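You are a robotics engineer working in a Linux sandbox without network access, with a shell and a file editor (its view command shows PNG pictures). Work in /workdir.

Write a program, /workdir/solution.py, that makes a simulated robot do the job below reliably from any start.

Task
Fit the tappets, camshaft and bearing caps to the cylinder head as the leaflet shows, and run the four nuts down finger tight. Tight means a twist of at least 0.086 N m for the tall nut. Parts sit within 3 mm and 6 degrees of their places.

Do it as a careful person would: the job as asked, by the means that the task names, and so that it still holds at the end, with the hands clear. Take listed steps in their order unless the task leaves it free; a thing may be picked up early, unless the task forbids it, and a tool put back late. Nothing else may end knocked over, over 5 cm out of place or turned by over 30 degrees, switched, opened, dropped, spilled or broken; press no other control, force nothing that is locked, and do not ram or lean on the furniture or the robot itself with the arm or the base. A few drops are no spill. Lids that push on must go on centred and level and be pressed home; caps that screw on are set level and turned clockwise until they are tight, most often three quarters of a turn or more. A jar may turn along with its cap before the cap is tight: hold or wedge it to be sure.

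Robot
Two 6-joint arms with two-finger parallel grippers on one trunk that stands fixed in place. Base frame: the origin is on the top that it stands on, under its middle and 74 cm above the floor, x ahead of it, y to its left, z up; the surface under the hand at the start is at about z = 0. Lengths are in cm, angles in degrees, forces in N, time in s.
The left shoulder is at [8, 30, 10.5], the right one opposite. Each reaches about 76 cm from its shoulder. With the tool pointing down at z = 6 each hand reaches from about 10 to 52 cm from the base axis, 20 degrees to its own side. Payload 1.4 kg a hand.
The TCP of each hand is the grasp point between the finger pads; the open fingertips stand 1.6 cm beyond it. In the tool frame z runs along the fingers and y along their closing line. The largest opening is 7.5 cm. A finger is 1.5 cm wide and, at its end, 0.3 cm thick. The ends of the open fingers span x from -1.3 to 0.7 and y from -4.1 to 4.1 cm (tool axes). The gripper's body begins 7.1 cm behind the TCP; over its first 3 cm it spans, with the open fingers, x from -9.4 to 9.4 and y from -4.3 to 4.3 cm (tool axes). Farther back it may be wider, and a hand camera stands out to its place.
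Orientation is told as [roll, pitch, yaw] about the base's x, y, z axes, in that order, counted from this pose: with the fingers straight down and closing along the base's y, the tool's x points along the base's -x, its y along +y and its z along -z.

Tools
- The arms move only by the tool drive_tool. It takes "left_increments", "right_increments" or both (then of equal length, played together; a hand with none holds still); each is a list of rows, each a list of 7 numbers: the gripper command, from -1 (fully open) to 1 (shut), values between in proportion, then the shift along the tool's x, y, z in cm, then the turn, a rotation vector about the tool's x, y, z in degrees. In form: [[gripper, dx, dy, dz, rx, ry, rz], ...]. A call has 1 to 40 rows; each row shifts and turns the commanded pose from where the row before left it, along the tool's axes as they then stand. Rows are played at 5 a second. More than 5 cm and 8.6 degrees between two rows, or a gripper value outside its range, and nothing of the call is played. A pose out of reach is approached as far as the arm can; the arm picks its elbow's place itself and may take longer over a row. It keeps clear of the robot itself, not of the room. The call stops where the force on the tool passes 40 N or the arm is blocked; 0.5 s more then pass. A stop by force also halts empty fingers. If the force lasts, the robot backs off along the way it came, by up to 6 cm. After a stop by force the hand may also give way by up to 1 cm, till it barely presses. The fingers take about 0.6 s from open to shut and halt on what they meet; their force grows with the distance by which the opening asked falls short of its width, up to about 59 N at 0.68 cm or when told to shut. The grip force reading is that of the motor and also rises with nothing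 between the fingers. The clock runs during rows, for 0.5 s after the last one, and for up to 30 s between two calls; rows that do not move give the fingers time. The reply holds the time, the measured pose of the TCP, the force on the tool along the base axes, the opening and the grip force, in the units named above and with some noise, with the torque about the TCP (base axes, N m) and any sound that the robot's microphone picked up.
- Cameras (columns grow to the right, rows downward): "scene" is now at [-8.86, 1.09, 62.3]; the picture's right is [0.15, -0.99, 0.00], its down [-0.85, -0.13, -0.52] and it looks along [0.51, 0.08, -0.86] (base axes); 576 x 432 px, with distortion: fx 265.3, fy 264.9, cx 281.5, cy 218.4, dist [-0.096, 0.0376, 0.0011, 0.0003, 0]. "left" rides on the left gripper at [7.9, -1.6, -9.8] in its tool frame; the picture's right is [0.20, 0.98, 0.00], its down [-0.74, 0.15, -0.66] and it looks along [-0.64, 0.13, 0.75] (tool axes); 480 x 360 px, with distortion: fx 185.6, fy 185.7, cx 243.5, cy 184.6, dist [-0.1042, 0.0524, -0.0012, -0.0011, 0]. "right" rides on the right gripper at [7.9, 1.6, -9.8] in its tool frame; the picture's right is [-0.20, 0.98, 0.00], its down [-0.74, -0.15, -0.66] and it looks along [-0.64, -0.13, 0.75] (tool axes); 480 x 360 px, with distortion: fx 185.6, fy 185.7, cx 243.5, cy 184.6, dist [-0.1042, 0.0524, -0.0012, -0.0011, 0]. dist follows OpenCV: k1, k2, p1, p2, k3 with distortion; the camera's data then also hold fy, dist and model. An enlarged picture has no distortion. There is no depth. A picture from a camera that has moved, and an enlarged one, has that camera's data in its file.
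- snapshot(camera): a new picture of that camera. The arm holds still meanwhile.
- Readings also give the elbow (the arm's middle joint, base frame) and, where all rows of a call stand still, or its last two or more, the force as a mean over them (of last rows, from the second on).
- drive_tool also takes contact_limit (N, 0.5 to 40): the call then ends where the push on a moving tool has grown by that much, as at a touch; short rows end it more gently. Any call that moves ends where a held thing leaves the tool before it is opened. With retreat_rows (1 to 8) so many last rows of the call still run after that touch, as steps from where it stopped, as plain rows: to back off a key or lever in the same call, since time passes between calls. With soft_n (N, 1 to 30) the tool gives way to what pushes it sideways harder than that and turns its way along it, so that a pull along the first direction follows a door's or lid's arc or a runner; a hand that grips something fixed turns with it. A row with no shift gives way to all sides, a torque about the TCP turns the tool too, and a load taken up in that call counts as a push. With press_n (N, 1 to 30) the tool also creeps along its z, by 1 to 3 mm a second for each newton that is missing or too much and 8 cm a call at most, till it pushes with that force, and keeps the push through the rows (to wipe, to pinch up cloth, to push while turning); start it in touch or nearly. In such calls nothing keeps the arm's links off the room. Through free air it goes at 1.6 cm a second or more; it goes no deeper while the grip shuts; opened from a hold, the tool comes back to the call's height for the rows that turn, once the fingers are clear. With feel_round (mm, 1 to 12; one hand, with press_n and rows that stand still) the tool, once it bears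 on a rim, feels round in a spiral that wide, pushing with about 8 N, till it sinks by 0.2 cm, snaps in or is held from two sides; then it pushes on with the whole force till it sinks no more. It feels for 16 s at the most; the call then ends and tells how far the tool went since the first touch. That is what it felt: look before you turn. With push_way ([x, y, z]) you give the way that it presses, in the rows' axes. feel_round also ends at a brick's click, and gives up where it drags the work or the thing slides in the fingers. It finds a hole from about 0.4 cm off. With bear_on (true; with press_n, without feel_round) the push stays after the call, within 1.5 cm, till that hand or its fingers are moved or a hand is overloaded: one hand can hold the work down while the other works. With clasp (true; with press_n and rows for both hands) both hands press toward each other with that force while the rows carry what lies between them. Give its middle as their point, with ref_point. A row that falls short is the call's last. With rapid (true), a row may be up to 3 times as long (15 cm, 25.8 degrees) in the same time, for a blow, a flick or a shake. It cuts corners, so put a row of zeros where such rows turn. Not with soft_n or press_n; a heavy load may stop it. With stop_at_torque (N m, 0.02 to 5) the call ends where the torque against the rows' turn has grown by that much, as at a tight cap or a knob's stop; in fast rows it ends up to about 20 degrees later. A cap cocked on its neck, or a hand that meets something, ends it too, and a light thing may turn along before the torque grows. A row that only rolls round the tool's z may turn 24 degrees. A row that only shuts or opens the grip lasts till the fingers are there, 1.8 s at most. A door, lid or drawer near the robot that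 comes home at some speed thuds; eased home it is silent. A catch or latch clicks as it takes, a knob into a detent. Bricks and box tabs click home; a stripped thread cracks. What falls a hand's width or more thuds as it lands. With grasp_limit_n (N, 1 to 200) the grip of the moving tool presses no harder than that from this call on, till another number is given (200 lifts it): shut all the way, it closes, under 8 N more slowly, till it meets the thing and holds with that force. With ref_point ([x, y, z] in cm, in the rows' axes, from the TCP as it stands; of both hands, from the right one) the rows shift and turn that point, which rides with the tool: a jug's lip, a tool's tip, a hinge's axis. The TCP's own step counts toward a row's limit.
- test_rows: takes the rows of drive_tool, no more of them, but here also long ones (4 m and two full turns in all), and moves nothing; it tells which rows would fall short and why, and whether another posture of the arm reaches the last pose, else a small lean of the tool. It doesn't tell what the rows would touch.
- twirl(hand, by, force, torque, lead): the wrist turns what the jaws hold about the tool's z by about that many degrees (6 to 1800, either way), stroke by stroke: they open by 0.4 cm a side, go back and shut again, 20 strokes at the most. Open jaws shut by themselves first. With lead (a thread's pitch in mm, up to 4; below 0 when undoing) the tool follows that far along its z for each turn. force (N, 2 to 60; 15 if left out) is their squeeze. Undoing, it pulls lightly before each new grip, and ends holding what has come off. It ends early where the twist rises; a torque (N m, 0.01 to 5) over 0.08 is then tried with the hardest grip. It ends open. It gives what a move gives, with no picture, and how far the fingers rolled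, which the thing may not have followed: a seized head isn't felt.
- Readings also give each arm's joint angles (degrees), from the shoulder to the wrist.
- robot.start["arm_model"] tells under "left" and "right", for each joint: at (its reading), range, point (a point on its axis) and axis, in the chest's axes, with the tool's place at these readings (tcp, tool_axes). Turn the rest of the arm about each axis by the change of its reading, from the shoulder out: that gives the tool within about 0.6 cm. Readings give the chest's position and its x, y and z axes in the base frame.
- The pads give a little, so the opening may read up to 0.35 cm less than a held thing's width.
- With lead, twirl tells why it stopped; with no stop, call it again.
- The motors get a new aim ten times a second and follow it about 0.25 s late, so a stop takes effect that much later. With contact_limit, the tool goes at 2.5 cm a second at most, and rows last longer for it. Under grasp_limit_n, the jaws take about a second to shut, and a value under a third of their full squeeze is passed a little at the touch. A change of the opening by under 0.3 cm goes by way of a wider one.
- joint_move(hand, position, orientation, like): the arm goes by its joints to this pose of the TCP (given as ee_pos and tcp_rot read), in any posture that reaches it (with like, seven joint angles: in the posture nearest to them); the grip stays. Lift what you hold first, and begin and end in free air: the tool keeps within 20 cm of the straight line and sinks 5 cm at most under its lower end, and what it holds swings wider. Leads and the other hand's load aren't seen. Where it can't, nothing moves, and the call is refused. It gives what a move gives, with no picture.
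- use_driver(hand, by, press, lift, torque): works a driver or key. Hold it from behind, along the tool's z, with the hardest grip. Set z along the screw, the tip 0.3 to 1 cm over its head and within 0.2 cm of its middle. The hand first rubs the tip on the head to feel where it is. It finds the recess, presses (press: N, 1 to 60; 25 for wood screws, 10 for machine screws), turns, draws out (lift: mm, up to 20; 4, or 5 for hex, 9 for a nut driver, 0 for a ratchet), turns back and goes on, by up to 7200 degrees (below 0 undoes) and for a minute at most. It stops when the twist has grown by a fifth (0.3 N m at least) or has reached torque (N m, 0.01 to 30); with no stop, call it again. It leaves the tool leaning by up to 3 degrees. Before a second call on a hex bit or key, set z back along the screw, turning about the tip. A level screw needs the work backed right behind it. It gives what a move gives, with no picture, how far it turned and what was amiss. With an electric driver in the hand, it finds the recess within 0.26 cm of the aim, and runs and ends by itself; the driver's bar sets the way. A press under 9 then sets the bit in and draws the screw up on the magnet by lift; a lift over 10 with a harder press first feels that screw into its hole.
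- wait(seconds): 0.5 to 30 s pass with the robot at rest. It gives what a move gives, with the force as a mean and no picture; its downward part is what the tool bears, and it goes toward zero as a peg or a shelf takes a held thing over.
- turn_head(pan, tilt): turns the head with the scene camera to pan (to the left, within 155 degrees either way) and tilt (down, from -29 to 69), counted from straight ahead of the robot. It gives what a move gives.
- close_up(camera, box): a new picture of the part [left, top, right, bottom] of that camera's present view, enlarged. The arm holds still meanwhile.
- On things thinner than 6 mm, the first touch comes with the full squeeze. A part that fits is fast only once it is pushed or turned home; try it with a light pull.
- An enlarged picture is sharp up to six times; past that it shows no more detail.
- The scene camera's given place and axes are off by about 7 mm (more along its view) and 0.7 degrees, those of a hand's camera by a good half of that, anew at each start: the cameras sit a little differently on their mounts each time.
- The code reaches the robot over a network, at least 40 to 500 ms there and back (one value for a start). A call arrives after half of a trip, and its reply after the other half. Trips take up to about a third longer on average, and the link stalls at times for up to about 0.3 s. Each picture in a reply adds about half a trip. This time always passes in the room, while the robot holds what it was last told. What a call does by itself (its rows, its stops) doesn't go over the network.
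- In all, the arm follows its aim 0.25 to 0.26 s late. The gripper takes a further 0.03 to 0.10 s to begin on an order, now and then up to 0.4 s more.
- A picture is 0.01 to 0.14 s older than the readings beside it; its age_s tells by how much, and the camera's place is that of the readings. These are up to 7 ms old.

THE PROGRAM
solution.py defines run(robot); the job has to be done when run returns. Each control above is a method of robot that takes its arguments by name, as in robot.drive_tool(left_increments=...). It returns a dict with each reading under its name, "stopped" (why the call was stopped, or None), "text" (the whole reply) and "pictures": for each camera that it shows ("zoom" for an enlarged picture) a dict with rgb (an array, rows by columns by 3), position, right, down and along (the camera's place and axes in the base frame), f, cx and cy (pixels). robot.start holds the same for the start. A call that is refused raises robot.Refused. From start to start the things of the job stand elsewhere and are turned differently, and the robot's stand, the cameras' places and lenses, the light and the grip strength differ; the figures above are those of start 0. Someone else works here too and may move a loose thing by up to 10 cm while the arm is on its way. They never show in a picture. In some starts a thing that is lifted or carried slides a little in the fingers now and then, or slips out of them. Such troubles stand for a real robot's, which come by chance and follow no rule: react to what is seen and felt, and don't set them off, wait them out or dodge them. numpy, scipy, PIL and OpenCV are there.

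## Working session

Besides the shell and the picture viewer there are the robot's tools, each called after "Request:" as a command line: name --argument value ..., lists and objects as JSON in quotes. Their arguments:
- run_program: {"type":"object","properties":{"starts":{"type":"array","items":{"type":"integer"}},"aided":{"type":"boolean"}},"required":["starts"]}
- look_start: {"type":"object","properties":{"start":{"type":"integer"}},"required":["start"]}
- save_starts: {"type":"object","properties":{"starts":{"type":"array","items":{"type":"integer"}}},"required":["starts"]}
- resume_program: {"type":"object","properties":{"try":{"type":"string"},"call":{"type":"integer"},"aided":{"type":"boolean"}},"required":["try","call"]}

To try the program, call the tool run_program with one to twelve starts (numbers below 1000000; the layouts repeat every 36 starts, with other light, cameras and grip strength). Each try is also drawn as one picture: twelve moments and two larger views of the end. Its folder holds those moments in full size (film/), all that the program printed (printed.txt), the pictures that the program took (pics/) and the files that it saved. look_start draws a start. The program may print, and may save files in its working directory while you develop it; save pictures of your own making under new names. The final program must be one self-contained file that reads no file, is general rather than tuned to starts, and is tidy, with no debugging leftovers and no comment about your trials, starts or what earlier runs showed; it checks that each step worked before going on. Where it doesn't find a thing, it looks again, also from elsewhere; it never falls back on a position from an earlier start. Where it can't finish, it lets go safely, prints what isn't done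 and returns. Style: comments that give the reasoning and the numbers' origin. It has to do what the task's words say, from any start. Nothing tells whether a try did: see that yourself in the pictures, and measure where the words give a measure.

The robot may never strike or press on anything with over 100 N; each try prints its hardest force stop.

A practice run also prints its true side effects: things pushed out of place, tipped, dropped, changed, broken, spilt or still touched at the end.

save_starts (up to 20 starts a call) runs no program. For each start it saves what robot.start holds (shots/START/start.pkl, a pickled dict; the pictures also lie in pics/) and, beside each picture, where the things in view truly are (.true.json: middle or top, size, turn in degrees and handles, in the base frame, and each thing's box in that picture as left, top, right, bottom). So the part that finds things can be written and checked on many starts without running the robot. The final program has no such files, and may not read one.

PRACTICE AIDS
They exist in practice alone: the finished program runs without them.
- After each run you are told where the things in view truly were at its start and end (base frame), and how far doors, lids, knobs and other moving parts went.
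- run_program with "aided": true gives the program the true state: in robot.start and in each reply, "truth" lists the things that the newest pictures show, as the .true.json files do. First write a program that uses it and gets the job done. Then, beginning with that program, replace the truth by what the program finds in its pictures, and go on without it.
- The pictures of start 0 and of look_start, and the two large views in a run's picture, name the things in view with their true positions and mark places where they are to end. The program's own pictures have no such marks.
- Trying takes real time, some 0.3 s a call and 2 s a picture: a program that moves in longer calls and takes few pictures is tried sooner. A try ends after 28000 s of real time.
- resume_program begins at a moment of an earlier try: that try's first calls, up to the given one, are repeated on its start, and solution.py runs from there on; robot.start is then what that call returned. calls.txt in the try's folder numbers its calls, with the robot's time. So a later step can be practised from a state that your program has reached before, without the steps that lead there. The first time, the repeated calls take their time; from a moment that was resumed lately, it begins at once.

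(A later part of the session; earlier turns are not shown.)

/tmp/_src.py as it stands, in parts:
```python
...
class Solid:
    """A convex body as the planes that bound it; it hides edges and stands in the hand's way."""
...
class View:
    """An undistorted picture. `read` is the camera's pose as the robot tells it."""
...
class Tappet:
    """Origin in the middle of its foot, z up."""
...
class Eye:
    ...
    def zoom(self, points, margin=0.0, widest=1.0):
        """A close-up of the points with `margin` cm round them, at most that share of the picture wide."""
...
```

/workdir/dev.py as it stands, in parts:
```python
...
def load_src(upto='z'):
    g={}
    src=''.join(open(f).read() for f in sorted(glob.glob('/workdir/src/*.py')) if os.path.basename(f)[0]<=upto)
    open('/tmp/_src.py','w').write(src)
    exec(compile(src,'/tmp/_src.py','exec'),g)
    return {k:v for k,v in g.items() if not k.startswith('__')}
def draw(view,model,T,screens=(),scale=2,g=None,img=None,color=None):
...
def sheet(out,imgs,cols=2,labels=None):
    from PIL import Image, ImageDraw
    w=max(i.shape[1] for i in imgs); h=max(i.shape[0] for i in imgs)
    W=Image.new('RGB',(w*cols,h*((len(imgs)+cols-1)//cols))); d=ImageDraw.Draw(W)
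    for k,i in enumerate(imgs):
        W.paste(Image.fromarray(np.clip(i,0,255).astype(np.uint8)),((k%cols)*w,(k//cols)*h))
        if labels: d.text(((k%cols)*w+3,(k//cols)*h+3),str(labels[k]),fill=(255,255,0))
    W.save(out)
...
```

```bash
cd /workdir && cat src/g_cell.py e7.py e8.py dev.py devrec.py parfit.py mont.py
```

```text
# ---------------------------------------------------------------- the work cell: what stands where

SIDES = {"left": 1, "right": -1}
POLE = [drum((0, 0, 0), (0, 0, 6), 5.5, 8), drum((0, 0, 0), (-14, 0, 62), 3.0, 8)]


def on_plane(view, pixels, z):
    """Where the rays through the pixels meet the level z, and which of them go down at all."""
    rays = view.ray(pixels) @ view.pose[:3, :3].T
    down = rays[..., 2] < -0.05
    return view.pose[:3, 3] + rays * ((z - view.pose[2, 3]) / np.minimum(rays[..., 2], -0.05))[..., None], down


def grid_of(view):
    return np.stack(np.meshgrid(np.arange(view.size[0]), np.arange(view.size[1])), -1)


def head_in(view, model):
    """The head in a view from the pole, found by the two red ends of its plate."""
    r, g, b = np.log(view.soft(0.6) + 12).transpose(2, 0, 1)
    red = cv2.dilate(((r - g > 0.35) & (g - b < 0.3)).astype(np.uint8), np.ones((2, 2)))
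    ends = [(x, y, 0.6) for x in np.arange(-5.5, 6) for y in (-14.3, -13.3, 15.9, 16.9)]
    beside = [(x, y, 0.6) for x in np.arange(-5.5, 6) for y in (-18, -6, 8, 20.5)]
    places = np.array([(x, y, 0) for x in np.arange(5, 55.0) for y in np.arange(-35, 36.0)])
    ranked = []
    for yaw in range(0, 180, 5):
        pixels = view.pixel(apply(inv(view.pose), places[:, None] + np.r_[ends, beside] @ about(Z, yaw).T))
        u, v = np.clip(np.rint(pixels).astype(int), 0, view.size - 1).transpose(2, 0, 1)
        hits = red[v, u].reshape(len(places), 2, -1, 4).mean(2)
        # Each end counts by its root, so that two half hidden ends beat one patch of something red.
        score = np.sqrt(hits[:, 0, :2].mean(1)) + np.sqrt(hits[:, 0, 2:].mean(1)) - 2 * hits[:, 1].mean(1)
        ranked.append((score.max(), yaw, places[score.argmax()]))
    guesses = [inv(view.pose) @ pose(place, about(Z, yaw)) @ T for _, yaw, place in sorted(ranked, key=lambda r: -r[0])[:5]
               for T in (np.eye(4), flat_pose(0, 2.5, 0, 180))]
    return search(view, model, guesses, prior_of((3, 3, 1), (1, 1, 6)), 4.0, tries=6)


def levelled(T):
    """The nearest pose that stands upright on the mat."""
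    return flat_pose(T[0, 3], T[1, 3], 0, yaw_of(T[:3, 0]))


def tool_poses(arm, points, lean, side, roll):
    """Tool poses at the points: the tip leans outward and sideways, and the tool is rolled about itself."""
    bearing = np.degrees(np.arctan2(*(points - arm.chain.base)[:, 1::-1].T))
    return poses(points, spin(2, bearing) @ spin(1, -lean) @ TOOL_DOWN @ spin(0, side) @ spin(2, roll))


class Part:
    """A loose part: lying at `rests`, or held by `arm` at `held` in the tool's axes."""

    def __init__(self, model, rests):
        self.model, self.rests = model, rests
        self.arm = self.held = None
        self.fitted = False

    @property
    def pose(self):
        return self.arm.tool() @ self.held if self.arm else self.rests

    def solids(self):
        return moved(self.model.solids, self.pose)


class Cell:
    """The robot and everything it knows of the table."""

    def __init__(self, robot):
        self.robot = robot
        self.arms = {side: Arm(robot, side) for side in SIDES}
        self.eyes = {side: Eye(robot, side, arm) for side, arm in self.arms.items()}
        self.eyes["scene"] = Eye(robot, "scene")
        self.head_model, self.leaflet_model = Head(), Leaflet()
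        self.calibration = self.leaflet = None
        self.parts = []
        self.rng = np.random.default_rng(1)

    @property
    def head(self):
        return self.calibration.head

    def fixtures(self):
        solids = list(POLE)
        if self.calibration:
            solids += moved(self.head_model.bulk + rest_solids(), self.head)
        if self.leaflet is not None:
            solids += moved(self.leaflet_model.solids, self.leaflet)
        return solids

    def other(self, arm):
        return next(other for other in self.arms.values() if other is not arm)

    def obstacles(self, arm, but=None):
        loose = [s for part in self.parts if part is not but and not part.arm for s in part.solids()]
        return self.fixtures() + loose + self.other(arm).solids()

    def park(self, arm, bearing=20.0):
        """Fold the arm up over its own corner, turned outward by the bearing."""
        goal = np.array([SIDES[arm.side] * bearing, -25, 115, 65, 90, 0])
        if np.abs(arm.q - goal).max() > 3:
            arm.travel(goal, self.obstacles(arm), 2.5)

    def aim_scene(self, pan, tilt=60.0):
        self.robot.turn_head(pan=float(pan), tilt=float(tilt))
        return self.eyes["scene"].snapshot()

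    def find_head(self):
        eye = self.eyes["scene"]
        for pan in (0, 30, -30, 60, -60):
            view = self.aim_scene(pan)
            fit = head_in(view, self.head_model)
            if fit.score < 0.55:
                continue
            rough = view.pose @ fit.T
            view = eye.zoom(apply(rough, self.head_model.bulk[-7].corners), 5.0)
            guesses = [inv(view.pose) @ rough @ T for T in (np.eye(4), flat_pose(0, 2.5, 0, 180))]
            fit = search(view, self.head_model, guesses, prior_of(2, 2), 2.0)
            if fit.score > 0.6:
                self.calibration = Calibration(self.eyes, levelled(view.pose @ fit.T))
                self.calibration.add(view, fit)
                self.calibration.solve()
                return
        raise Trouble("the cylinder head is not to be seen")

    def sight_fingers(self, arm):
        """Pin the hand camera's place against the open fingers."""
        model = Fingers(arm.opening)
        tips = [(x, s * model.half, z) for s in (-1, 1) for x, z in ((0.6, 1.5), (-2.7, -1), (0.6, -4))]
        view = self.eyes[arm.side].zoom(apply(arm.tool(), tips), 1.5)
        T = inv(arm.mount)
        reach = 1.2 * view.f / np.linalg.norm(T[:3, 3])
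        starts = [swung(view, T, shift) for _, shift in best_shifts(view, model, T, reach, count=2)]
        fit = max((fit_edges(view, model, start, prior_of(0.4, 0.4), 12, (), T) for start in starts + [T]),
                  key=lambda fit: fit.score)
        if fit.score > 0.6:
            self.calibration.add(view, fit, of_head=False)
        return fit

    def screens(self, view, but=None):
        """What may hide things from a view, in its camera's axes."""
        solids = [s for part in self.parts if part is not but for s in part.solids()]
        return moved(solids, inv(view.pose)) + view.fingers

    def sight_head(self, arm, near=None, unsure=False):
        """Fit the head in a hand's camera, note the sighting, and give the head's pose as this arm has it."""
        eye = self.eyes[arm.side]
        if near is None:
            view = eye.zoom(apply(self.head, self.head_model.edges(10 * Z).arrays()[0]), 1.0, 0.7 if unsure else 0.5)
        else:
            view = eye.zoom(near, 7.0, 0.5)
        T, screens = inv(view.pose) @ self.head, self.screens(view)
        middle = apply(inv(T), view.ray(view.size / 2) * np.linalg.norm(apply(T, 7 * Z)) * 0.9)
        if unsure:  # the roll joint has the largest error
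            guesses = [inv(arm.mount) @ pose(R=about(Z, roll)) @ arm.mount @ T for roll in (0, -3, 3, -6, 6)]
            fit = search(view, self.head_model, guesses, prior_of(2, 4), 4.0, screens, point=middle)
        else:
            fit = search(view, self.head_model, [T], prior_of(0.7, 1.5), 1.0, screens, 2, middle)
        self.shown(view, self.head_model, fit, screens)
        if fit.score < 0.6 or fit.count < 100:
            return None
        self.calibration.add(view, fit)
        return view.pose @ fit.T

    def shown(self, view, model, fit, screens):
        pass

    def calibrate(self, arm, count=6):
        """Look at the head from postures that differ as much as they can, at first from well away."""
        self.sight_fingers(arm)
        n, rng, eye = 1500, self.rng, self.eyes[arm.side]
        points = apply(self.head, rng.uniform((-18, -22, 4), (8, 22, 22), (n, 3)))
        q = arm.posture(tool_poses(arm, points, rng.uniform(-5, 40, n), rng.normal(0, 10, n), rng.uniform(-100, 100, n)))
        q = q[arm.chain.room(q) > 3]
        marks = apply(self.head, [(x, y, 8) for x in (-4, 4) for y in (-11, -6, 0, 6, 13)])
        cameras = arm.tool(q) @ arm.mount
        facing = np.array([np.mean(np.abs(eye.pixels(marks, C)[0] / eye.size - (0.5, 0.35)).max(1) < 0.27) for C in cameras])
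        q = q[(facing > 0.55) & (cameras[:, 2, 3] > 17)]
        done = []
        for _ in range(2 * count):
            solids = self.obstacles(arm)
            margin = 2.9 if len(done) < 2 else 2.0
            unlike = np.min([np.linalg.norm((q - p) / [20, 15, 20, 15, 10, 50], axis=1) for p in done], axis=0) \
                if done else arm.tool(q)[:, 2, 3]
            unlike[arm.gaps(q, solids) < margin] = -1
            if len(done) == count or unlike.max() < 0:
                break
            goal, q = q[unlike.argmax()], np.delete(q, unlike.argmax(), 0)
            if arm.route(goal, solids, margin) is None:
                continue
            arm.travel(goal, solids, margin)
            if self.sight_head(arm, unsure=len(done) < 4) is not None:
                done.append(goal)
                self.calibration.solve()
        if len(done) < 3:
            raise Trouble(f"the {arm.side} camera does not make out the head")


# ---- experiments
MODELS={'large bright tappet':Tappet('large tappet',1.45,1.2),'small black tappet':Tappet('small tappet',1.2,0.9),'tall nut':Nut(),'bearing cap':Cap(),'camshaft':Camshaft()}
def grasp(alpha,at):
    R=about(Y,-alpha)@TOOL_DOWN
    return pose(np.add(at,0.6*abs(np.sin(np.radians(alpha)))*Z)-R@[0.04,0,FINGER_TIP],R)
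def up(T,h): return pose(h*Z)@T
class Exp(Cell):
    def __init__(s,robot):
        super().__init__(robot); s.fits=[]
    def shown(s,view,model,fit,screens):
        s.fits.append(dict(n=s.robot.n(),name=getattr(model,'name','head'),rgb=view.rgb.astype(np.uint8),f=view.f,c=view.c,pose=view.pose,T=fit.T,score=fit.score,count=fit.count,screens=[(x.corners,x.planes) for x in screens]))
    def setup(s,sides=('left','right'),count=4):
        for a in s.arms.values(): s.park(a)
        s.find_head(); s.leaflet=s.head@pose((30,0,0))
        for t in s.robot.truth+s.robot.log[4][2].get('truth',[]):
            pass
        seen=[]
        for _,_,r in s.robot.log:
            for t in r.get('truth',[]):
                if t['name'] in MODELS and not any(np.allclose(t['centre'],c,atol=0.3) for c in seen):
                    seen.append(t['centre']); m=MODELS[t['name']]
                    T=s.head@REST if t['name']=='camshaft' else flat_pose(*t['centre'][:2],0,t['yaw']+(90 if m.name=='cap' else 90 if m.name=='nut' else 0))
                    s.parts.append(Part(m,T))
        for side in sides:
            s.calibrate(s.arms[side],count); s.park(s.arms[side])
        for p in s.parts:
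            if p.model.name=='camshaft': p.rests=s.head@REST
        print('head',s.head[:3,3],[a.errors[:6] for a in s.arms.values()],s.robot.n())
    def near(s,x,y): return min(s.parts,key=lambda p:np.hypot(*(p.pose[:2,3]-(x,y))))
    def look(s,arm,part,reach,prior):
        view=s.eyes[arm.side].zoom(np.concatenate([x.corners for x in part.solids()]),reach+0.3)
        scr=s.screens(view,part); T=inv(view.pose)@part.pose
        fit=search(view,part.model,[T],prior,reach,scr,3,part.model.solids[0].middle); s.shown(view,part.model,fit,scr)
        g=gap(T,fit.T); print('  ',s.robot.n(),'look',part.model.name,'held' if part.arm else '','%.2f'%fit.score,fit.count,g[:3],np.degrees(g[3:]))
        return view.pose@fit.T
    def say(s,arm,what,T=None):
        g=gap(T,arm.tool()) if T is not None else np.zeros(6)
        print('  ',s.robot.n(),what,arm.tool()[:3,3],'err',(arm.tool()-T)[:3,3] if T is not None else '',np.degrees(g[3:]),'F',arm.force,'M',arm.moment,'op',arm.opening,s.robot.last[arm.side+'_finger_force'],s.robot.extra())
    def pick(s,arm,part,g,width,yaw=None):
        m=part.model
        if yaw is not None: part.rests=flat_pose(*part.rests[:3,3],yaw)
        arm.grip(min(WIDEST,width+2.5),2)
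        arm.travel(arm.posture(up(part.pose@g,4)),s.obstacles(arm))
        free=(1,1,0.001) if isinstance(m,Tappet) else (1,1,5)
        for h,reach in ((1.5,1.5),(0,0.5)):
            T=s.look(arm,part,reach,prior_of((1,1,0.2),free)); part.rests=flat_pose(*T[:3,3],yaw_of(T[:3,0]))
            arm.straight(up(part.pose@g,h))
            if h: arm.settle(up(part.pose@g,h),tries=1)
        s.say(arm,'down',part.pose@g)
        T=s.look(arm,part,0.5,prior_of((1,1,0.2),free))
        arm.grip(0,5); s.say(arm,'shut',part.pose@g)
        part.held=inv(arm.tool())@part.rests; part.arm=arm; part.held[1,3]=0
        arm.load=balls_of(m,0.8); arm.load[:,:3]=apply(part.held,arm.load[:,:3])
        s.inhand(arm,part,g)
        arm.straight(up(arm.tool(),3)); s.say(arm,'lifted'); s.inhand(arm,part,g)
    def inhand(s,arm,part,g):
        A=adjoint(pose(R=part.held[:3,:3])); P=A.T@prior_of((0.3,0.1,0.3),(1,3,1))@A
        T=s.look(arm,part,0.4,P); part.held=inv(arm.tool())@T
        d=gap(g,inv(part.held)); print('      held vs planned',d[:3],np.degrees(d[3:]))
    def aim_at(s,arm,part,place):
        H=s.sight_head(arm,apply(s.head,place[:3,3]))
        if H is None: print('no head',s.fits[-1]['score'],s.fits[-1]['count']); H=s.head
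        goal=s.head@place; goal[:3,3]=apply(H,place[:3,3])
        print('  ',s.robot.n(),'head seen %.2f'%s.fits[-1]['score'],s.fits[-1]['count'],goal[:3,3]-apply(s.head,place[:3,3]),'part off',part.pose[:3,3]-goal[:3,3],np.degrees(gap(goal,part.pose)[3:]))
        return goal@inv(part.held)
    def hover(s,arm,part,place,g,high=2.5):
        arm.travel(arm.posture(up(s.head@place@inv(part.held),high)),s.obstacles(arm),1.2)
        T=s.aim_at(arm,part,place); part.model.outline=ANY; s.inhand(arm,part,g); part.model.outline=NOT_GREEN
        for i in range(2):
            arm.straight(up(T,0.6)) if i==0 else None
            arm.settle(up(T,0.6),tries=3); s.say(arm,'hover',up(T,0.6)); T=s.aim_at(arm,part,place)
        return T
    def let_go(s,arm,part,opening,rise=3):
        part.rests=part.pose; part.arm=None; arm.load=None
        arm.aim=arm.aim if abs(arm.aim-arm.q).max()<1 else arm.aim
        arm.grip(opening,3); s.say(arm,'open'); T=up(arm.tool(),rise); arm.straight(T); arm.settle(T,tries=1); s.say(arm,'away',T)
        s.eyes[arm.side].zoom(part.pose[:3,3],4); print('   truth',[(t['name'][:5],t['centre'],t['yaw'],t['tilt']) for t in s.robot.truth if np.linalg.norm(np.array(t['centre'])-part.pose[:3,3])<3])
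def run(robot):
    robot=Recorder(robot); c=Exp(robot)
    try:
        c.setup(('right',)); a=c.arms['right']
        for (x,y),by,alpha,yaw in (((40.4,-19.7),-2.4,15,70),((30.5,-31.6),-9.6,15,-10)):
            p=c.near(x,y); g=grasp(alpha,(0,0,1.5)); w=2*p.model.radius
            c.pick(a,p,g,w,10)
            place=flat_pose(0,by,RIM,yaw); T=c.hover(a,p,place,g)
            for k in range(3):
                a.straight(up(T,-0.6),0.4); c.say(a,'peck',T); c.aim_at(a,p,place)
                if a.tool()[2,3]-T[2,3]<-0.3: break
                if k<2: a.straight(up(T,0.5)); a.settle(up(T,0.5),tries=3); T=c.aim_at(a,p,place)
            else:
                a.drive([a.aim]*2,press_n=8,feel_round=3); c.say(a,'felt',T); a.aim=a.q+a.give(a.q,-10*Z); c.aim_at(a,p,place)
            a.straight(up(T,-1.5),0.4); c.say(a,'seat',T); c.aim_at(a,p,place)
            c.let_go(a,p,w+0.7)
    finally:
        robot.save(fits=c.fits)
import pickle, json, glob, sys, os, time
import numpy as np
np.set_printoptions(precision=2,suppress=True,linewidth=200)
def load_src(upto='z'):
    g={}
    src=''.join(open(f).read() for f in sorted(glob.glob('/workdir/src/*.py')) if os.path.basename(f)[0]<=upto)
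    open('/tmp/_src.py','w').write(src)
    exec(compile(src,'/tmp/_src.py','exec'),g)
    return {k:v for k,v in g.items() if not k.startswith('__')}
def draw(view,model,T,screens=(),scale=2,g=None,img=None,color=None):
    import cv2
    s=g['Sampled'](view,model,T,screens)
    if img is None: img=cv2.resize(view.rgb,None,fx=scale,fy=scale,interpolation=cv2.INTER_CUBIC).clip(0,255).astype(np.uint8)
    if len(s.points)==0: return img
    off,found=g['find_edges'](view,s,2.5)
    for p,a,o,f in zip(s.pixels,s.along,off,found):
        c=color or ((0,255,255) if f>0.3 and abs(o)<1 else (255,0,255))
        q=(p+0.5)*scale-0.5
        cv2.line(img,tuple(np.rint((q-a*2)*16).astype(int)),tuple(np.rint((q+a*2)*16).astype(int)),c,1,cv2.LINE_AA,4)
    return img
def sheet(out,imgs,cols=2,labels=None):
    from PIL import Image, ImageDraw
    w=max(i.shape[1] for i in imgs); h=max(i.shape[0] for i in imgs)
    W=Image.new('RGB',(w*cols,h*((len(imgs)+cols-1)//cols))); d=ImageDraw.Draw(W)
    for k,i in enumerate(imgs):
        W.paste(Image.fromarray(np.clip(i,0,255).astype(np.uint8)),((k%cols)*w,(k//cols)*h))
        if labels: d.text(((k%cols)*w+3,(k//cols)*h+3),str(labels[k]),fill=(255,255,0))
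    W.save(out)
def picture(path):
    from PIL import Image
    d=json.load(open(path.replace('.png','.json'))); d['rgb']=np.array(Image.open(path).convert('RGB')); return d
def run_pics(run):
    """[(call number, camera, picture)]"""
    import re
    calls={}
    for l in open(f'{run}/calls.txt'):
        m=re.match(r'\s*(\d+)',l)
        if m: calls[int(m.group(1))]=l
    out=[]
    for f in sorted(glob.glob(f'{run}/pics/*.png')):
        n=int(os.path.basename(f).split('_')[0]); k=os.path.basename(f)[:-4].split('_')[1]
        if n==0: continue
        if k=='zoom': k=[c for c in ('left','right','scene') if c in calls.get(n,'')][0]
        out.append((n,k,f))
    return out
class FakeRobot:
    def __init__(s,n):
        s.start=pickle.load(open(f'/workdir/shots/{n}/start.pkl','rb'))


# ---- development recorder (not part of the final program)
import pickle as _pickle, time as _time
np.set_printoptions(precision=2,suppress=True,linewidth=200,floatmode='fixed',sign=' ')
class Recorder:
    def __init__(s,robot):
        s._robot=robot; s.start=robot.start; s.Refused=robot.Refused; s.log=[('start',{},robot.start)]; s.truth=robot.start.get('truth'); s.last=robot.start
    def __getattr__(s,name):
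        f=getattr(s._robot,name)
        def call(**kw):
            r=f(**kw); s.log.append((name,kw,{k:v for k,v in r.items() if k!='pictures'}))
            if r.get('pictures') and 'truth' in r: s.truth=r['truth']
            if 'time_s' in r: s.last=r
            return r
        return call
    def n(s): return len(s.log)-1
    def extra(s): return [l for l in s.last['text'].split('\n') if not l.startswith(('time_s','left_','right_','chest','head pan')) and 'allow a turn' not in l]
    def save(self_,**more): _pickle.dump(dict(log=self_.log,**more),open('log.pkl','wb'))
from dev import *
G=load_src('b'); globals().update(G)
def refine(cls,D,free,obs,reaches=(8,5,3,2.5,2.5),verbose=True,posew=None):
    """obs: list of [view,T,screens]; refines D[free] and each T"""
    D=dict(D); nf=len(free)
    for reach in reaches:
        m=cls(D); A=np.zeros((nf,nf)); b=np.zeros(nf); keep=[]; stats={}
        ms=[cls({**D,k:D[k]+1e-5}) for k in free]
        for o in obs:
            v,T,scr=o[:3]; eye=inv(T)[:3,3]
            P0=m.edges(eye).arrays()[0]
            s=Sampled(v,m,T,scr)
            if len(s.points)<8: keep.append(None); continue
            idx=[int(np.argmin(np.abs(P0-p).sum(1))) for p in s.points]
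            Jp=np.zeros((len(idx),nf))
            for j,mm in enumerate(ms):
                P1=mm.edges(eye).arrays()[0]
                if len(P1)!=len(P0): continue
                Jp[:,j]=(((P1-P0)[idx]/1e-5)*s.jacobian[:,:3]).sum(1)
            off,found=find_edges(v,s,reach)
            w=found**2/(1+(off/(0.35*reach))**2)**2
            J=s.jacobian; Hh=J.T@(w[:,None]*J)+(o[3] if len(o)>3 else prior_of(1,3)); B=J.T@(w[:,None]*Jp); g=J.T@(w*off)
            Hi=np.linalg.inv(Hh)
            A+=Jp.T@(w[:,None]*Jp)-B.T@Hi@B; b+=Jp.T@(w*off)-B.T@Hi@g
            keep.append((Hi,B,g))
            for l,f_,o_ in zip(s.labels,found,off): stats.setdefault(l,[]).append((f_,o_))
        d=np.linalg.solve(A+np.eye(nf)/0.3**2,b)
        for k,x in zip(free,d): D[k]+=x
        for o,kk in zip(obs,keep):
            if kk: o[1]=nudge(o[1],kk[0]@(kk[2]-kk[1]@d))
    if verbose:
        sd=np.sqrt(np.diag(np.linalg.inv(A+np.eye(nf)/0.3**2)))
        print(', '.join(f'{k}={D[k]:.3f}({s:.3f})' for k,s in zip(free,sd)))
        for l,a in stats.items():
            a=np.array(a); ok=a[:,0]>0.3
            print(f'  {l:14s} n={len(a)} found={ok.mean():.2f} str={a[:,0].mean():.2f} med={np.median(a[ok,1]) if ok.any() else 0:.2f} mad={np.median(np.abs(a[ok,1])) if ok.any() else 0:.2f}')
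    return D
import sys
from PIL import Image, ImageDraw
def mont(out, files, cols=3, scale=1.0, label=True):
    ims=[Image.open(f).convert('RGB') for f in files]
    if scale!=1: ims=[i.resize((int(i.width*scale),int(i.height*scale)),Image.LANCZOS) for i in ims]
    w=max(i.width for i in ims); h=max(i.height for i in ims)
    rows=(len(ims)+cols-1)//cols
    W=Image.new('RGB',(w*cols,h*rows))
    d=ImageDraw.Draw(W)
    for k,i in enumerate(ims):
        W.paste(i,((k%cols)*w,(k//cols)*h))
        if label: d.text(((k%cols)*w+3,(k//cols)*h+3),'/'.join(files[k].split('/')[-3::2]),fill=(255,255,0))
    W.save(out)
if __name__=='__main__':
    mont(sys.argv[1], sys.argv[4:], int(sys.argv[2]), float(sys.argv[3]))
```

View /workdir/start0/pics/000_scene.png

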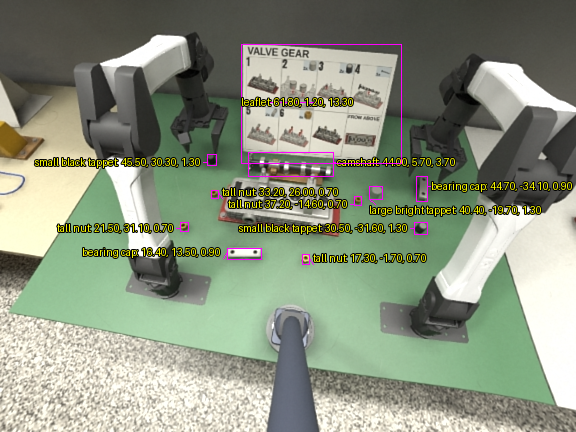

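```bash
cd /workdir && ls runs v | head -120; ls runs/002_start0/pics | head -40; head -30 runs/002_start0/calls.txt | cut -c1-150
```

```text
runs:
002_start0
003_start0
004_start0
005_start0
006_start0
006_start1
007_start0
007_start1
008_start0
009_start0
009_start15
009_start2
009_start9
010_start0

v:
a.png
b.png
m0.png
m1.png
000_left.json
000_left.png
000_right.json
000_right.png
000_scene.json
000_scene.png
001_zoom.json
001_zoom.png
002_zoom.json
002_zoom.png
003_zoom.json
003_zoom.png
004_zoom.json
004_zoom.png
005_zoom.json
005_zoom.png
006_zoom.json
006_zoom.png
007_zoom.json
007_zoom.png
008_zoom.json
008_zoom.png
009_zoom.json
009_zoom.png
010_zoom.json
010_zoom.png
011_zoom.json
011_zoom.png
013_right.json
013_right.png
1 0.2 s close_up
2 0.7 s close_up
3 1.2 s close_up
4 1.8 s close_up
5 2.3 s close_up
6 2.8 s close_up
7 3.2 s close_up
8 3.7 s close_up
9 4.2 s close_up
10 4.7 s close_up
11 5.2 s close_up
12 5.7 s snapshot
13 7.2 s wait
```

```bash
cd /workdir && python3 -c "
from PIL import Image
import glob
for f in sorted(glob.glob('runs/002_start0/pics/*zoom.png')): print(f, Image.open(f).size)
" && python3 mont.py v/a.png 3 0.8 runs/002_start0/pics/00[1-9]_zoom.png runs/002_start0/pics/01[01]_zoom.png
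```

```text
runs/002_start0/pics/001_zoom.png (576, 435)
runs/002_start0/pics/002_zoom.png (576, 435)
runs/002_start0/pics/003_zoom.png (576, 435)
runs/002_start0/pics/004_zoom.png (576, 435)
runs/002_start0/pics/005_zoom.png (576, 435)
runs/002_start0/pics/006_zoom.png (576, 435)
runs/002_start0/pics/007_zoom.png (576, 435)
runs/002_start0/pics/008_zoom.png (576, 435)
runs/002_start0/pics/009_zoom.png (576, 435)
runs/002_start0/pics/010_zoom.png (576, 435)
runs/002_start0/pics/011_zoom.png (480, 358)
```

View /workdir/v/a.png

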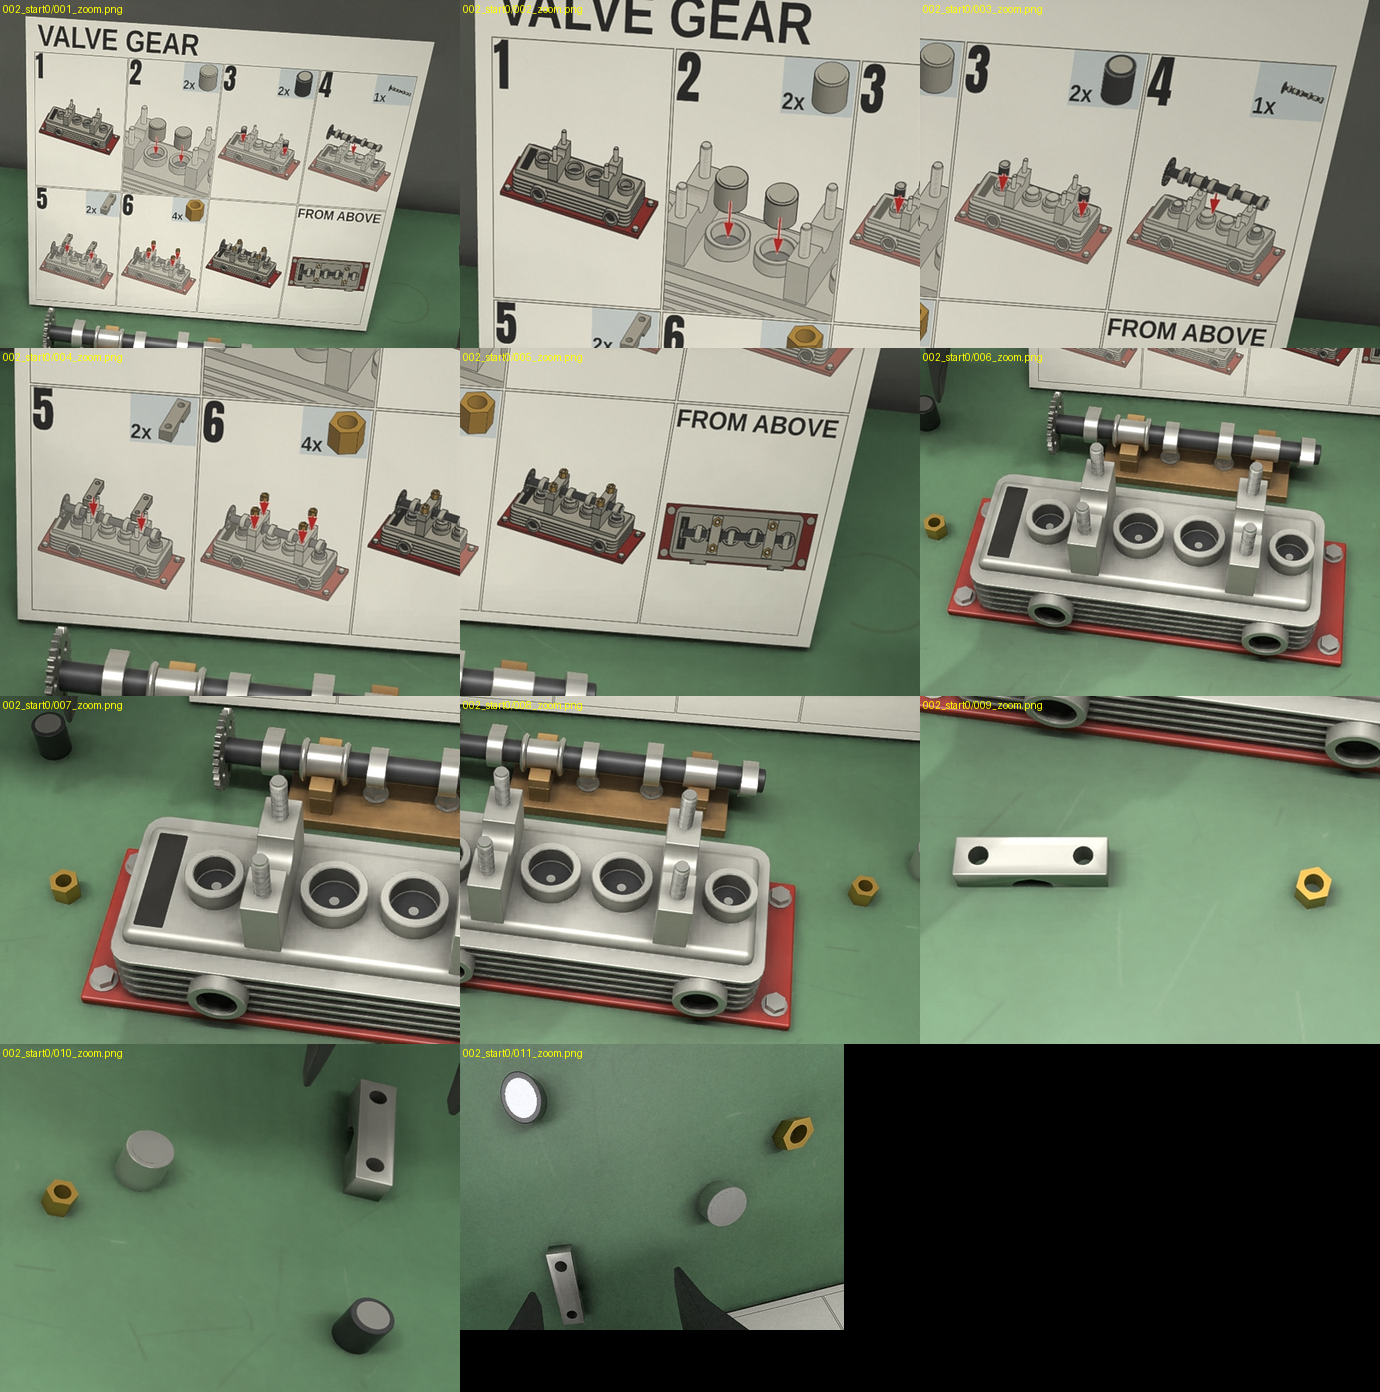

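```bash
cd /workdir && python3 -c "
import pickle,numpy as np
d=pickle.load(open('runs/010_start0/log.pkl','rb'))
for i in range(24,36):
    n,kw,r=d['log'][i]
    print(i,n,len(kw.get('right_increments',[])),r.get('time_s'),r.get('right_ee_pos'),r.get('right_opening'),r.get('stopped'),[l for l in r.get('text','').split('\n') if not l.startswith(('time_s','left_','right_','chest','head pan'))])
"; python3 mont.py v/a.png 3 0.9 runs/010_start0/pics/0{25,27,29,30,35,38}_zoom.png
```

```text
24 drive_tool 5 45.4 [40.17, -19.52, 3.17] 2.76 None ["right joints allow a turn about the tool's z of: [120.0, -120.0]"]
25 close_up 0 None None None None ['5.05 times; it has an f, cx and cy of its own']
26 drive_tool 2 47.3 [39.92, -19.63, 5.83] 2.76 None ["right joints allow a turn about the tool's z of: [120.0, -120.0]"]
27 close_up 0 None None None None ['5.05 times; it has an f, cx and cy of its own']
28 drive_tool 12 51.2 [31.15, 3.42, 13.28] 2.76 None ["right joints allow a turn about the tool's z of: [140.0, -100.0]"]
29 close_up 0 None None None None ['2.18 times; it has an f, cx and cy of its own']
30 close_up 0 None None None None ['5.09 times; it has an f, cx and cy of its own']
31 drive_tool 2 53.6 [31.12, 3.28, 11.09] 2.76 None ["right joints allow a turn about the tool's z of: [140.0, -100.0]"]
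32 drive_tool 9 56.8 [31.21, 3.44, 11.15] 0.0 stopped in row 9 (right hand): the held thing left the tool; the commanded pose is now the measured one ["right joints allow a turn about the tool's z of: [140.0, -100.0]", 'stopped in row 9 (right hand): the held thing left the tool; the commanded pose is now the measured one']
33 drive_tool 9 59.4 [31.1, 3.48, 11.38] 0.0 None ["right joints allow a turn about the tool's z of: [140.0, -100.0]"]
34 drive_tool 9 62.2 [31.12, 3.2, 11.58] 0.0 None ["right joints allow a turn about the tool's z of: [140.0, -100.0]"]
35 close_up 0 None None None None ['2.05 times; it has an f, cx and cy of its own']Traceback (most recent call last):
  File "/workdir/mont.py", line 15, in <module>
    mont(sys.argv[1], sys.argv[4:], int(sys.argv[2]), float(sys.argv[3]))
    ~~~~^^^^^^^^^^^^^^^^^^^^^^^^^^^^^^^^^^^^^^^^^^^^^^^^^^^^^^^^^^^^^^^^^
  File "/workdir/mont.py", line 4, in mont
    ims=[Image.open(f).convert('RGB') for f in files]
         ~~~~~~~~~~^^^
    fp = builtins.open(filename, "rb")
FileNotFoundError: [Errno 2] No such file or directory: 'runs/010_start0/pics/025_zoom.png'
```

View /workdir/v/a.png

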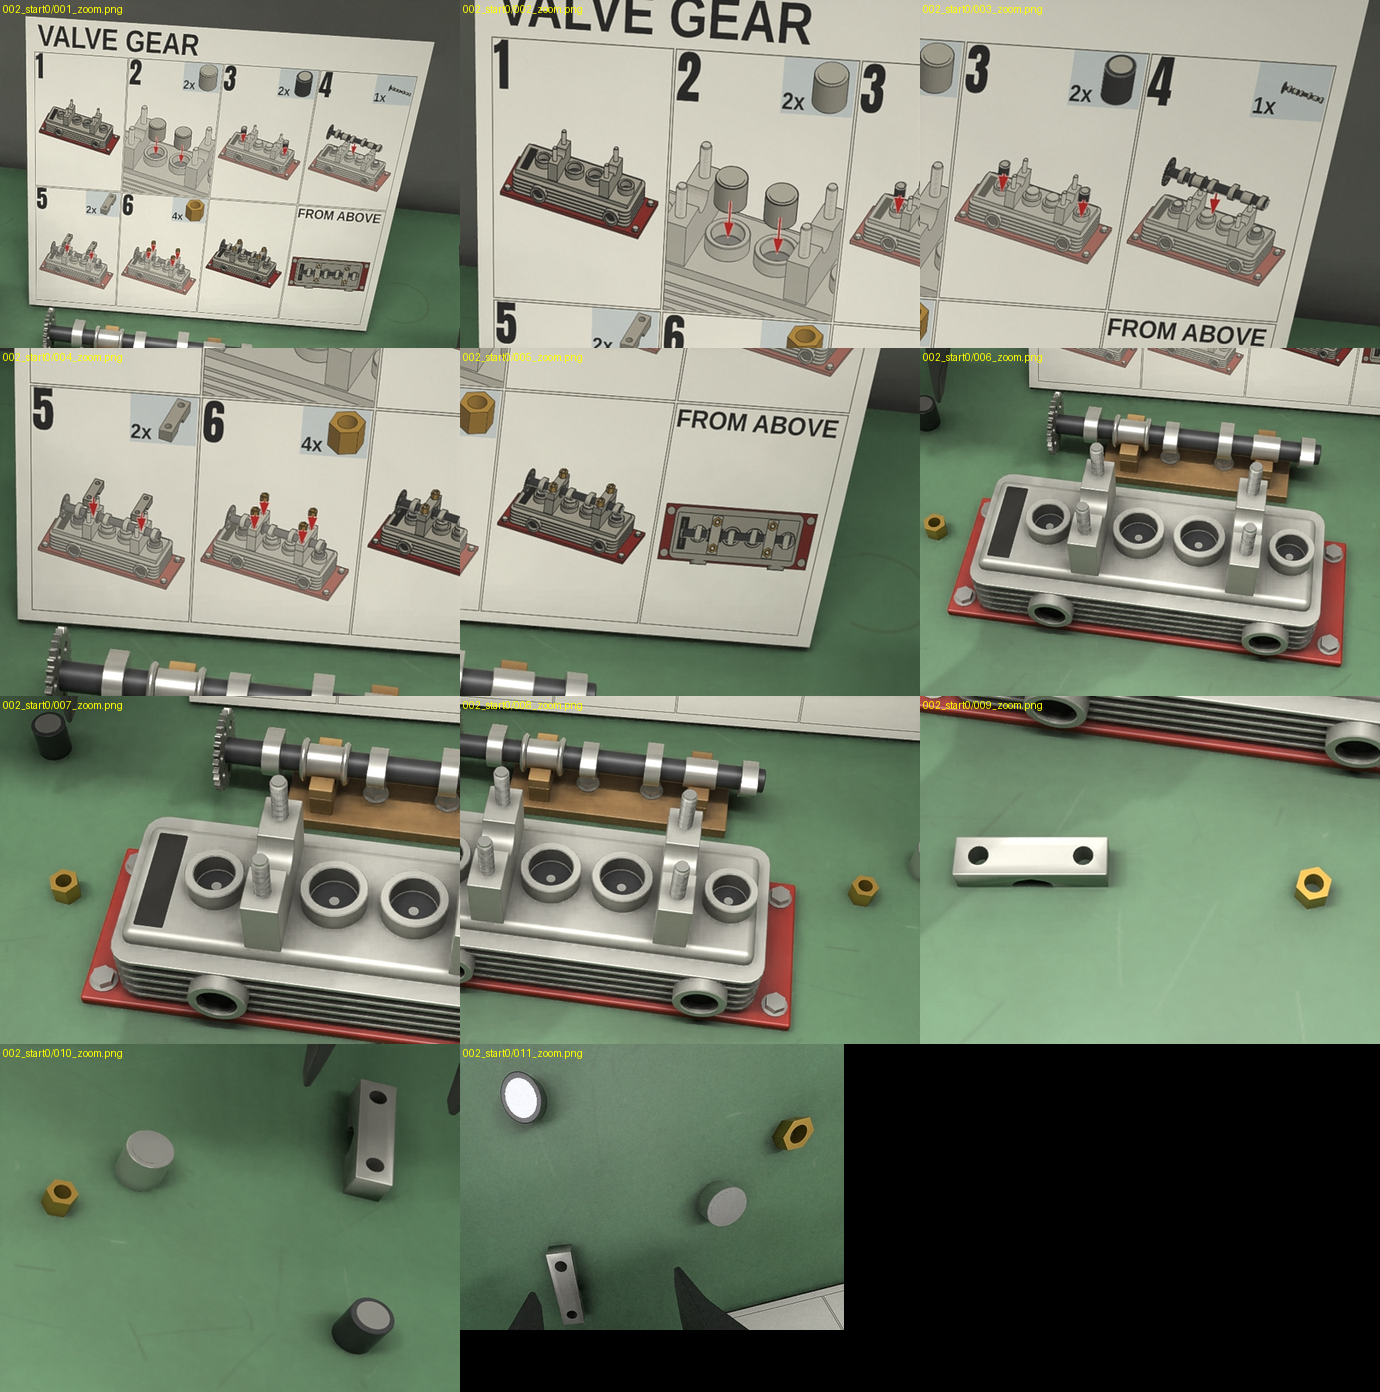

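```bash
cd /workdir && ls runs/010_start0/pics | head -20; cat > showfits.py <<'EOF'
from dev import *
def fits_sheet(run,ns,out='v/a.png',cols=3,scale=1.0):
    import cv2
    d=pickle.load(open(run+'/log.pkl','rb'))
    F=[f for f in d['fits'] if f['n'] in ns]
    sheet(out,[cv2.resize(f['rgb'],None,fx=scale,fy=scale,interpolation=cv2.INTER_CUBIC) for f in F],cols,[f"{f['n']} {f['name']} {f['score']:.2f}" for f in F])
if __name__=='__main__':
    fits_sheet(sys.argv[1],[int(a) for a in sys.argv[2:]])
EOF
python3 showfits.py runs/010_start0 23 25 27 29 30 35 70 75 80
```

```text
000_left.json
000_left.png
000_right.json
000_right.png
000_scene.json
000_scene.png
005_scene.json
005_scene.png
006_zoom.json
006_zoom.png
007_zoom.json
007_zoom.png
010_zoom.json
010_zoom.png
013_zoom.json
013_zoom.png
015_zoom.json
015_zoom.png
018_zoom.json
018_zoom.png
```

View /workdir/v/a.png

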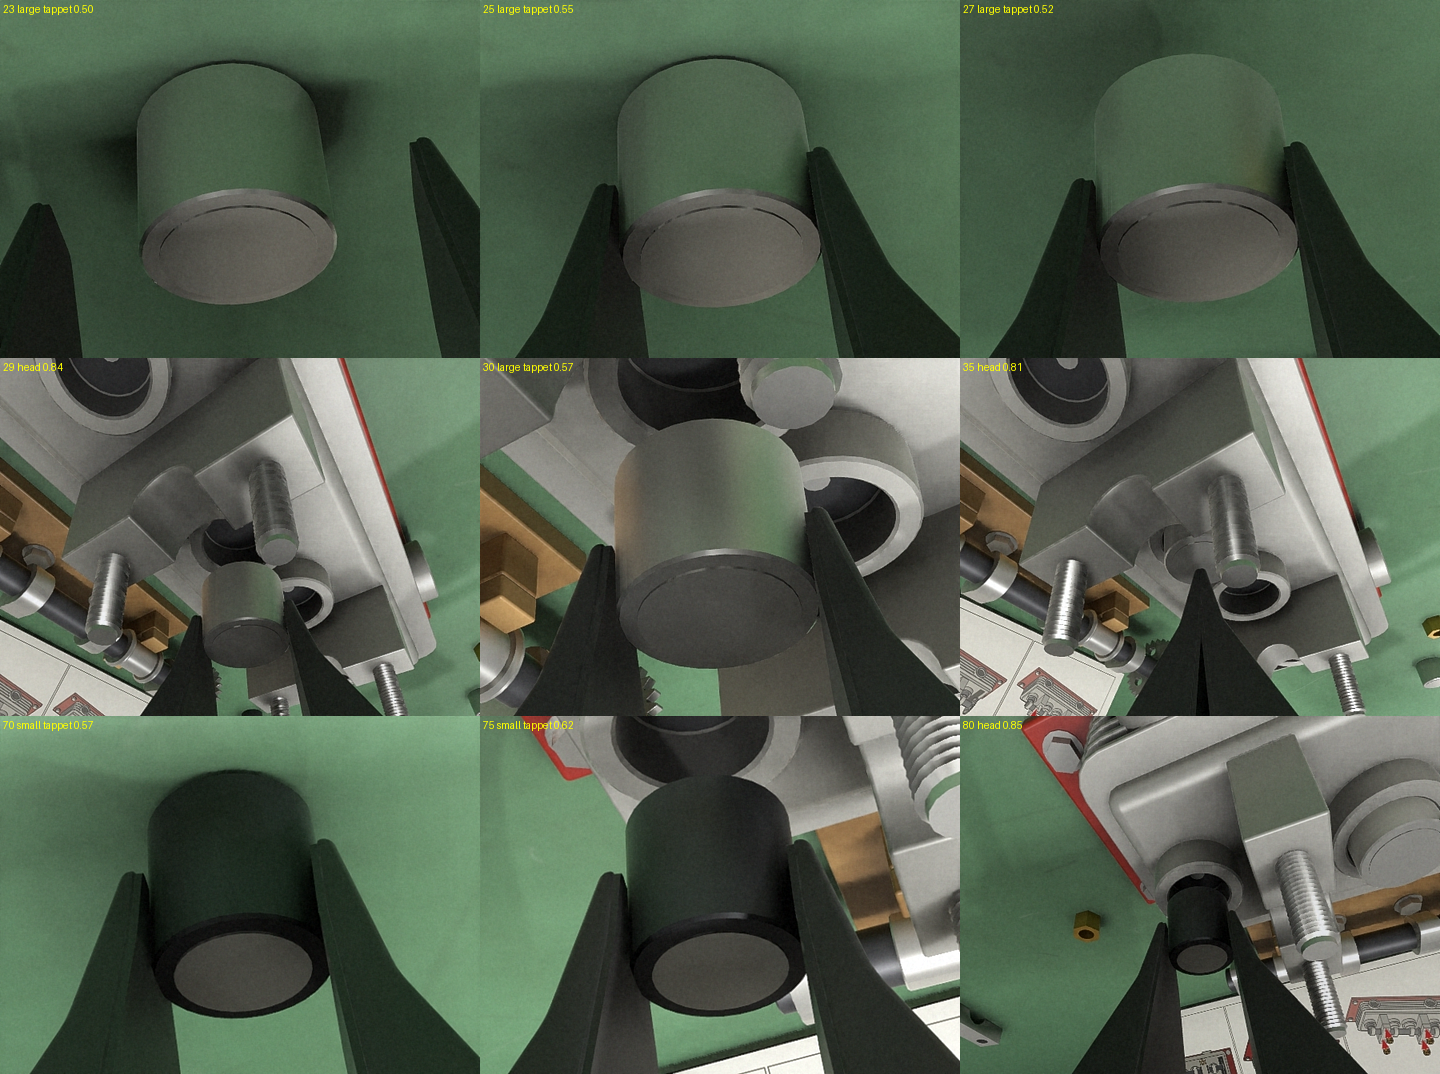

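```bash
cd /workdir && cat > refl.py <<'EOF'
from dev import *
G=load_src('g'); globals().update(G)
from parfit import refine
def views(run,name=None,ns=None):
    d=pickle.load(open(run+'/log.pkl','rb')); out=[]
    for f in d['fits']:
        if (name and f['name']!=name) or (ns and f['n'] not in ns): continue
        v=View.__new__(View); v.rgb=f['rgb'].astype(np.float32); v.f=f['f']; v.c=f['c']; v.size=np.array(v.rgb.shape[1::-1]); v._soft={}; v.pose=f['pose']; v.n=f['n']
        out.append([v,f['T'],[Solid(c,p) for c,p in f['screens']]])
    return out
EOF
cat > t8.py <<'EOF'
from refl import *
import cv2
imgs=[]
for name,ns in (('large tappet',(21,23)),('small tappet',(68,75))):
    for v,T,scr in views('runs/010_start0',name,ns):
        m=Tappet(name,1.45 if 'large' in name else 1.2,1.2 if 'large' in name else 0.9)
        v2=draw(v,m,T,scr,2,G); imgs.append(v2[60:660,180:780])
sheet('v/a.png',imgs,2)
EOF
python3 t8.py; python3 - <<'EOF'
import json
for t in json.load(open('/workdir/shots/3/pics/000_scene.true.json')): print(t)
EOF
```

```text
time_s
things
```

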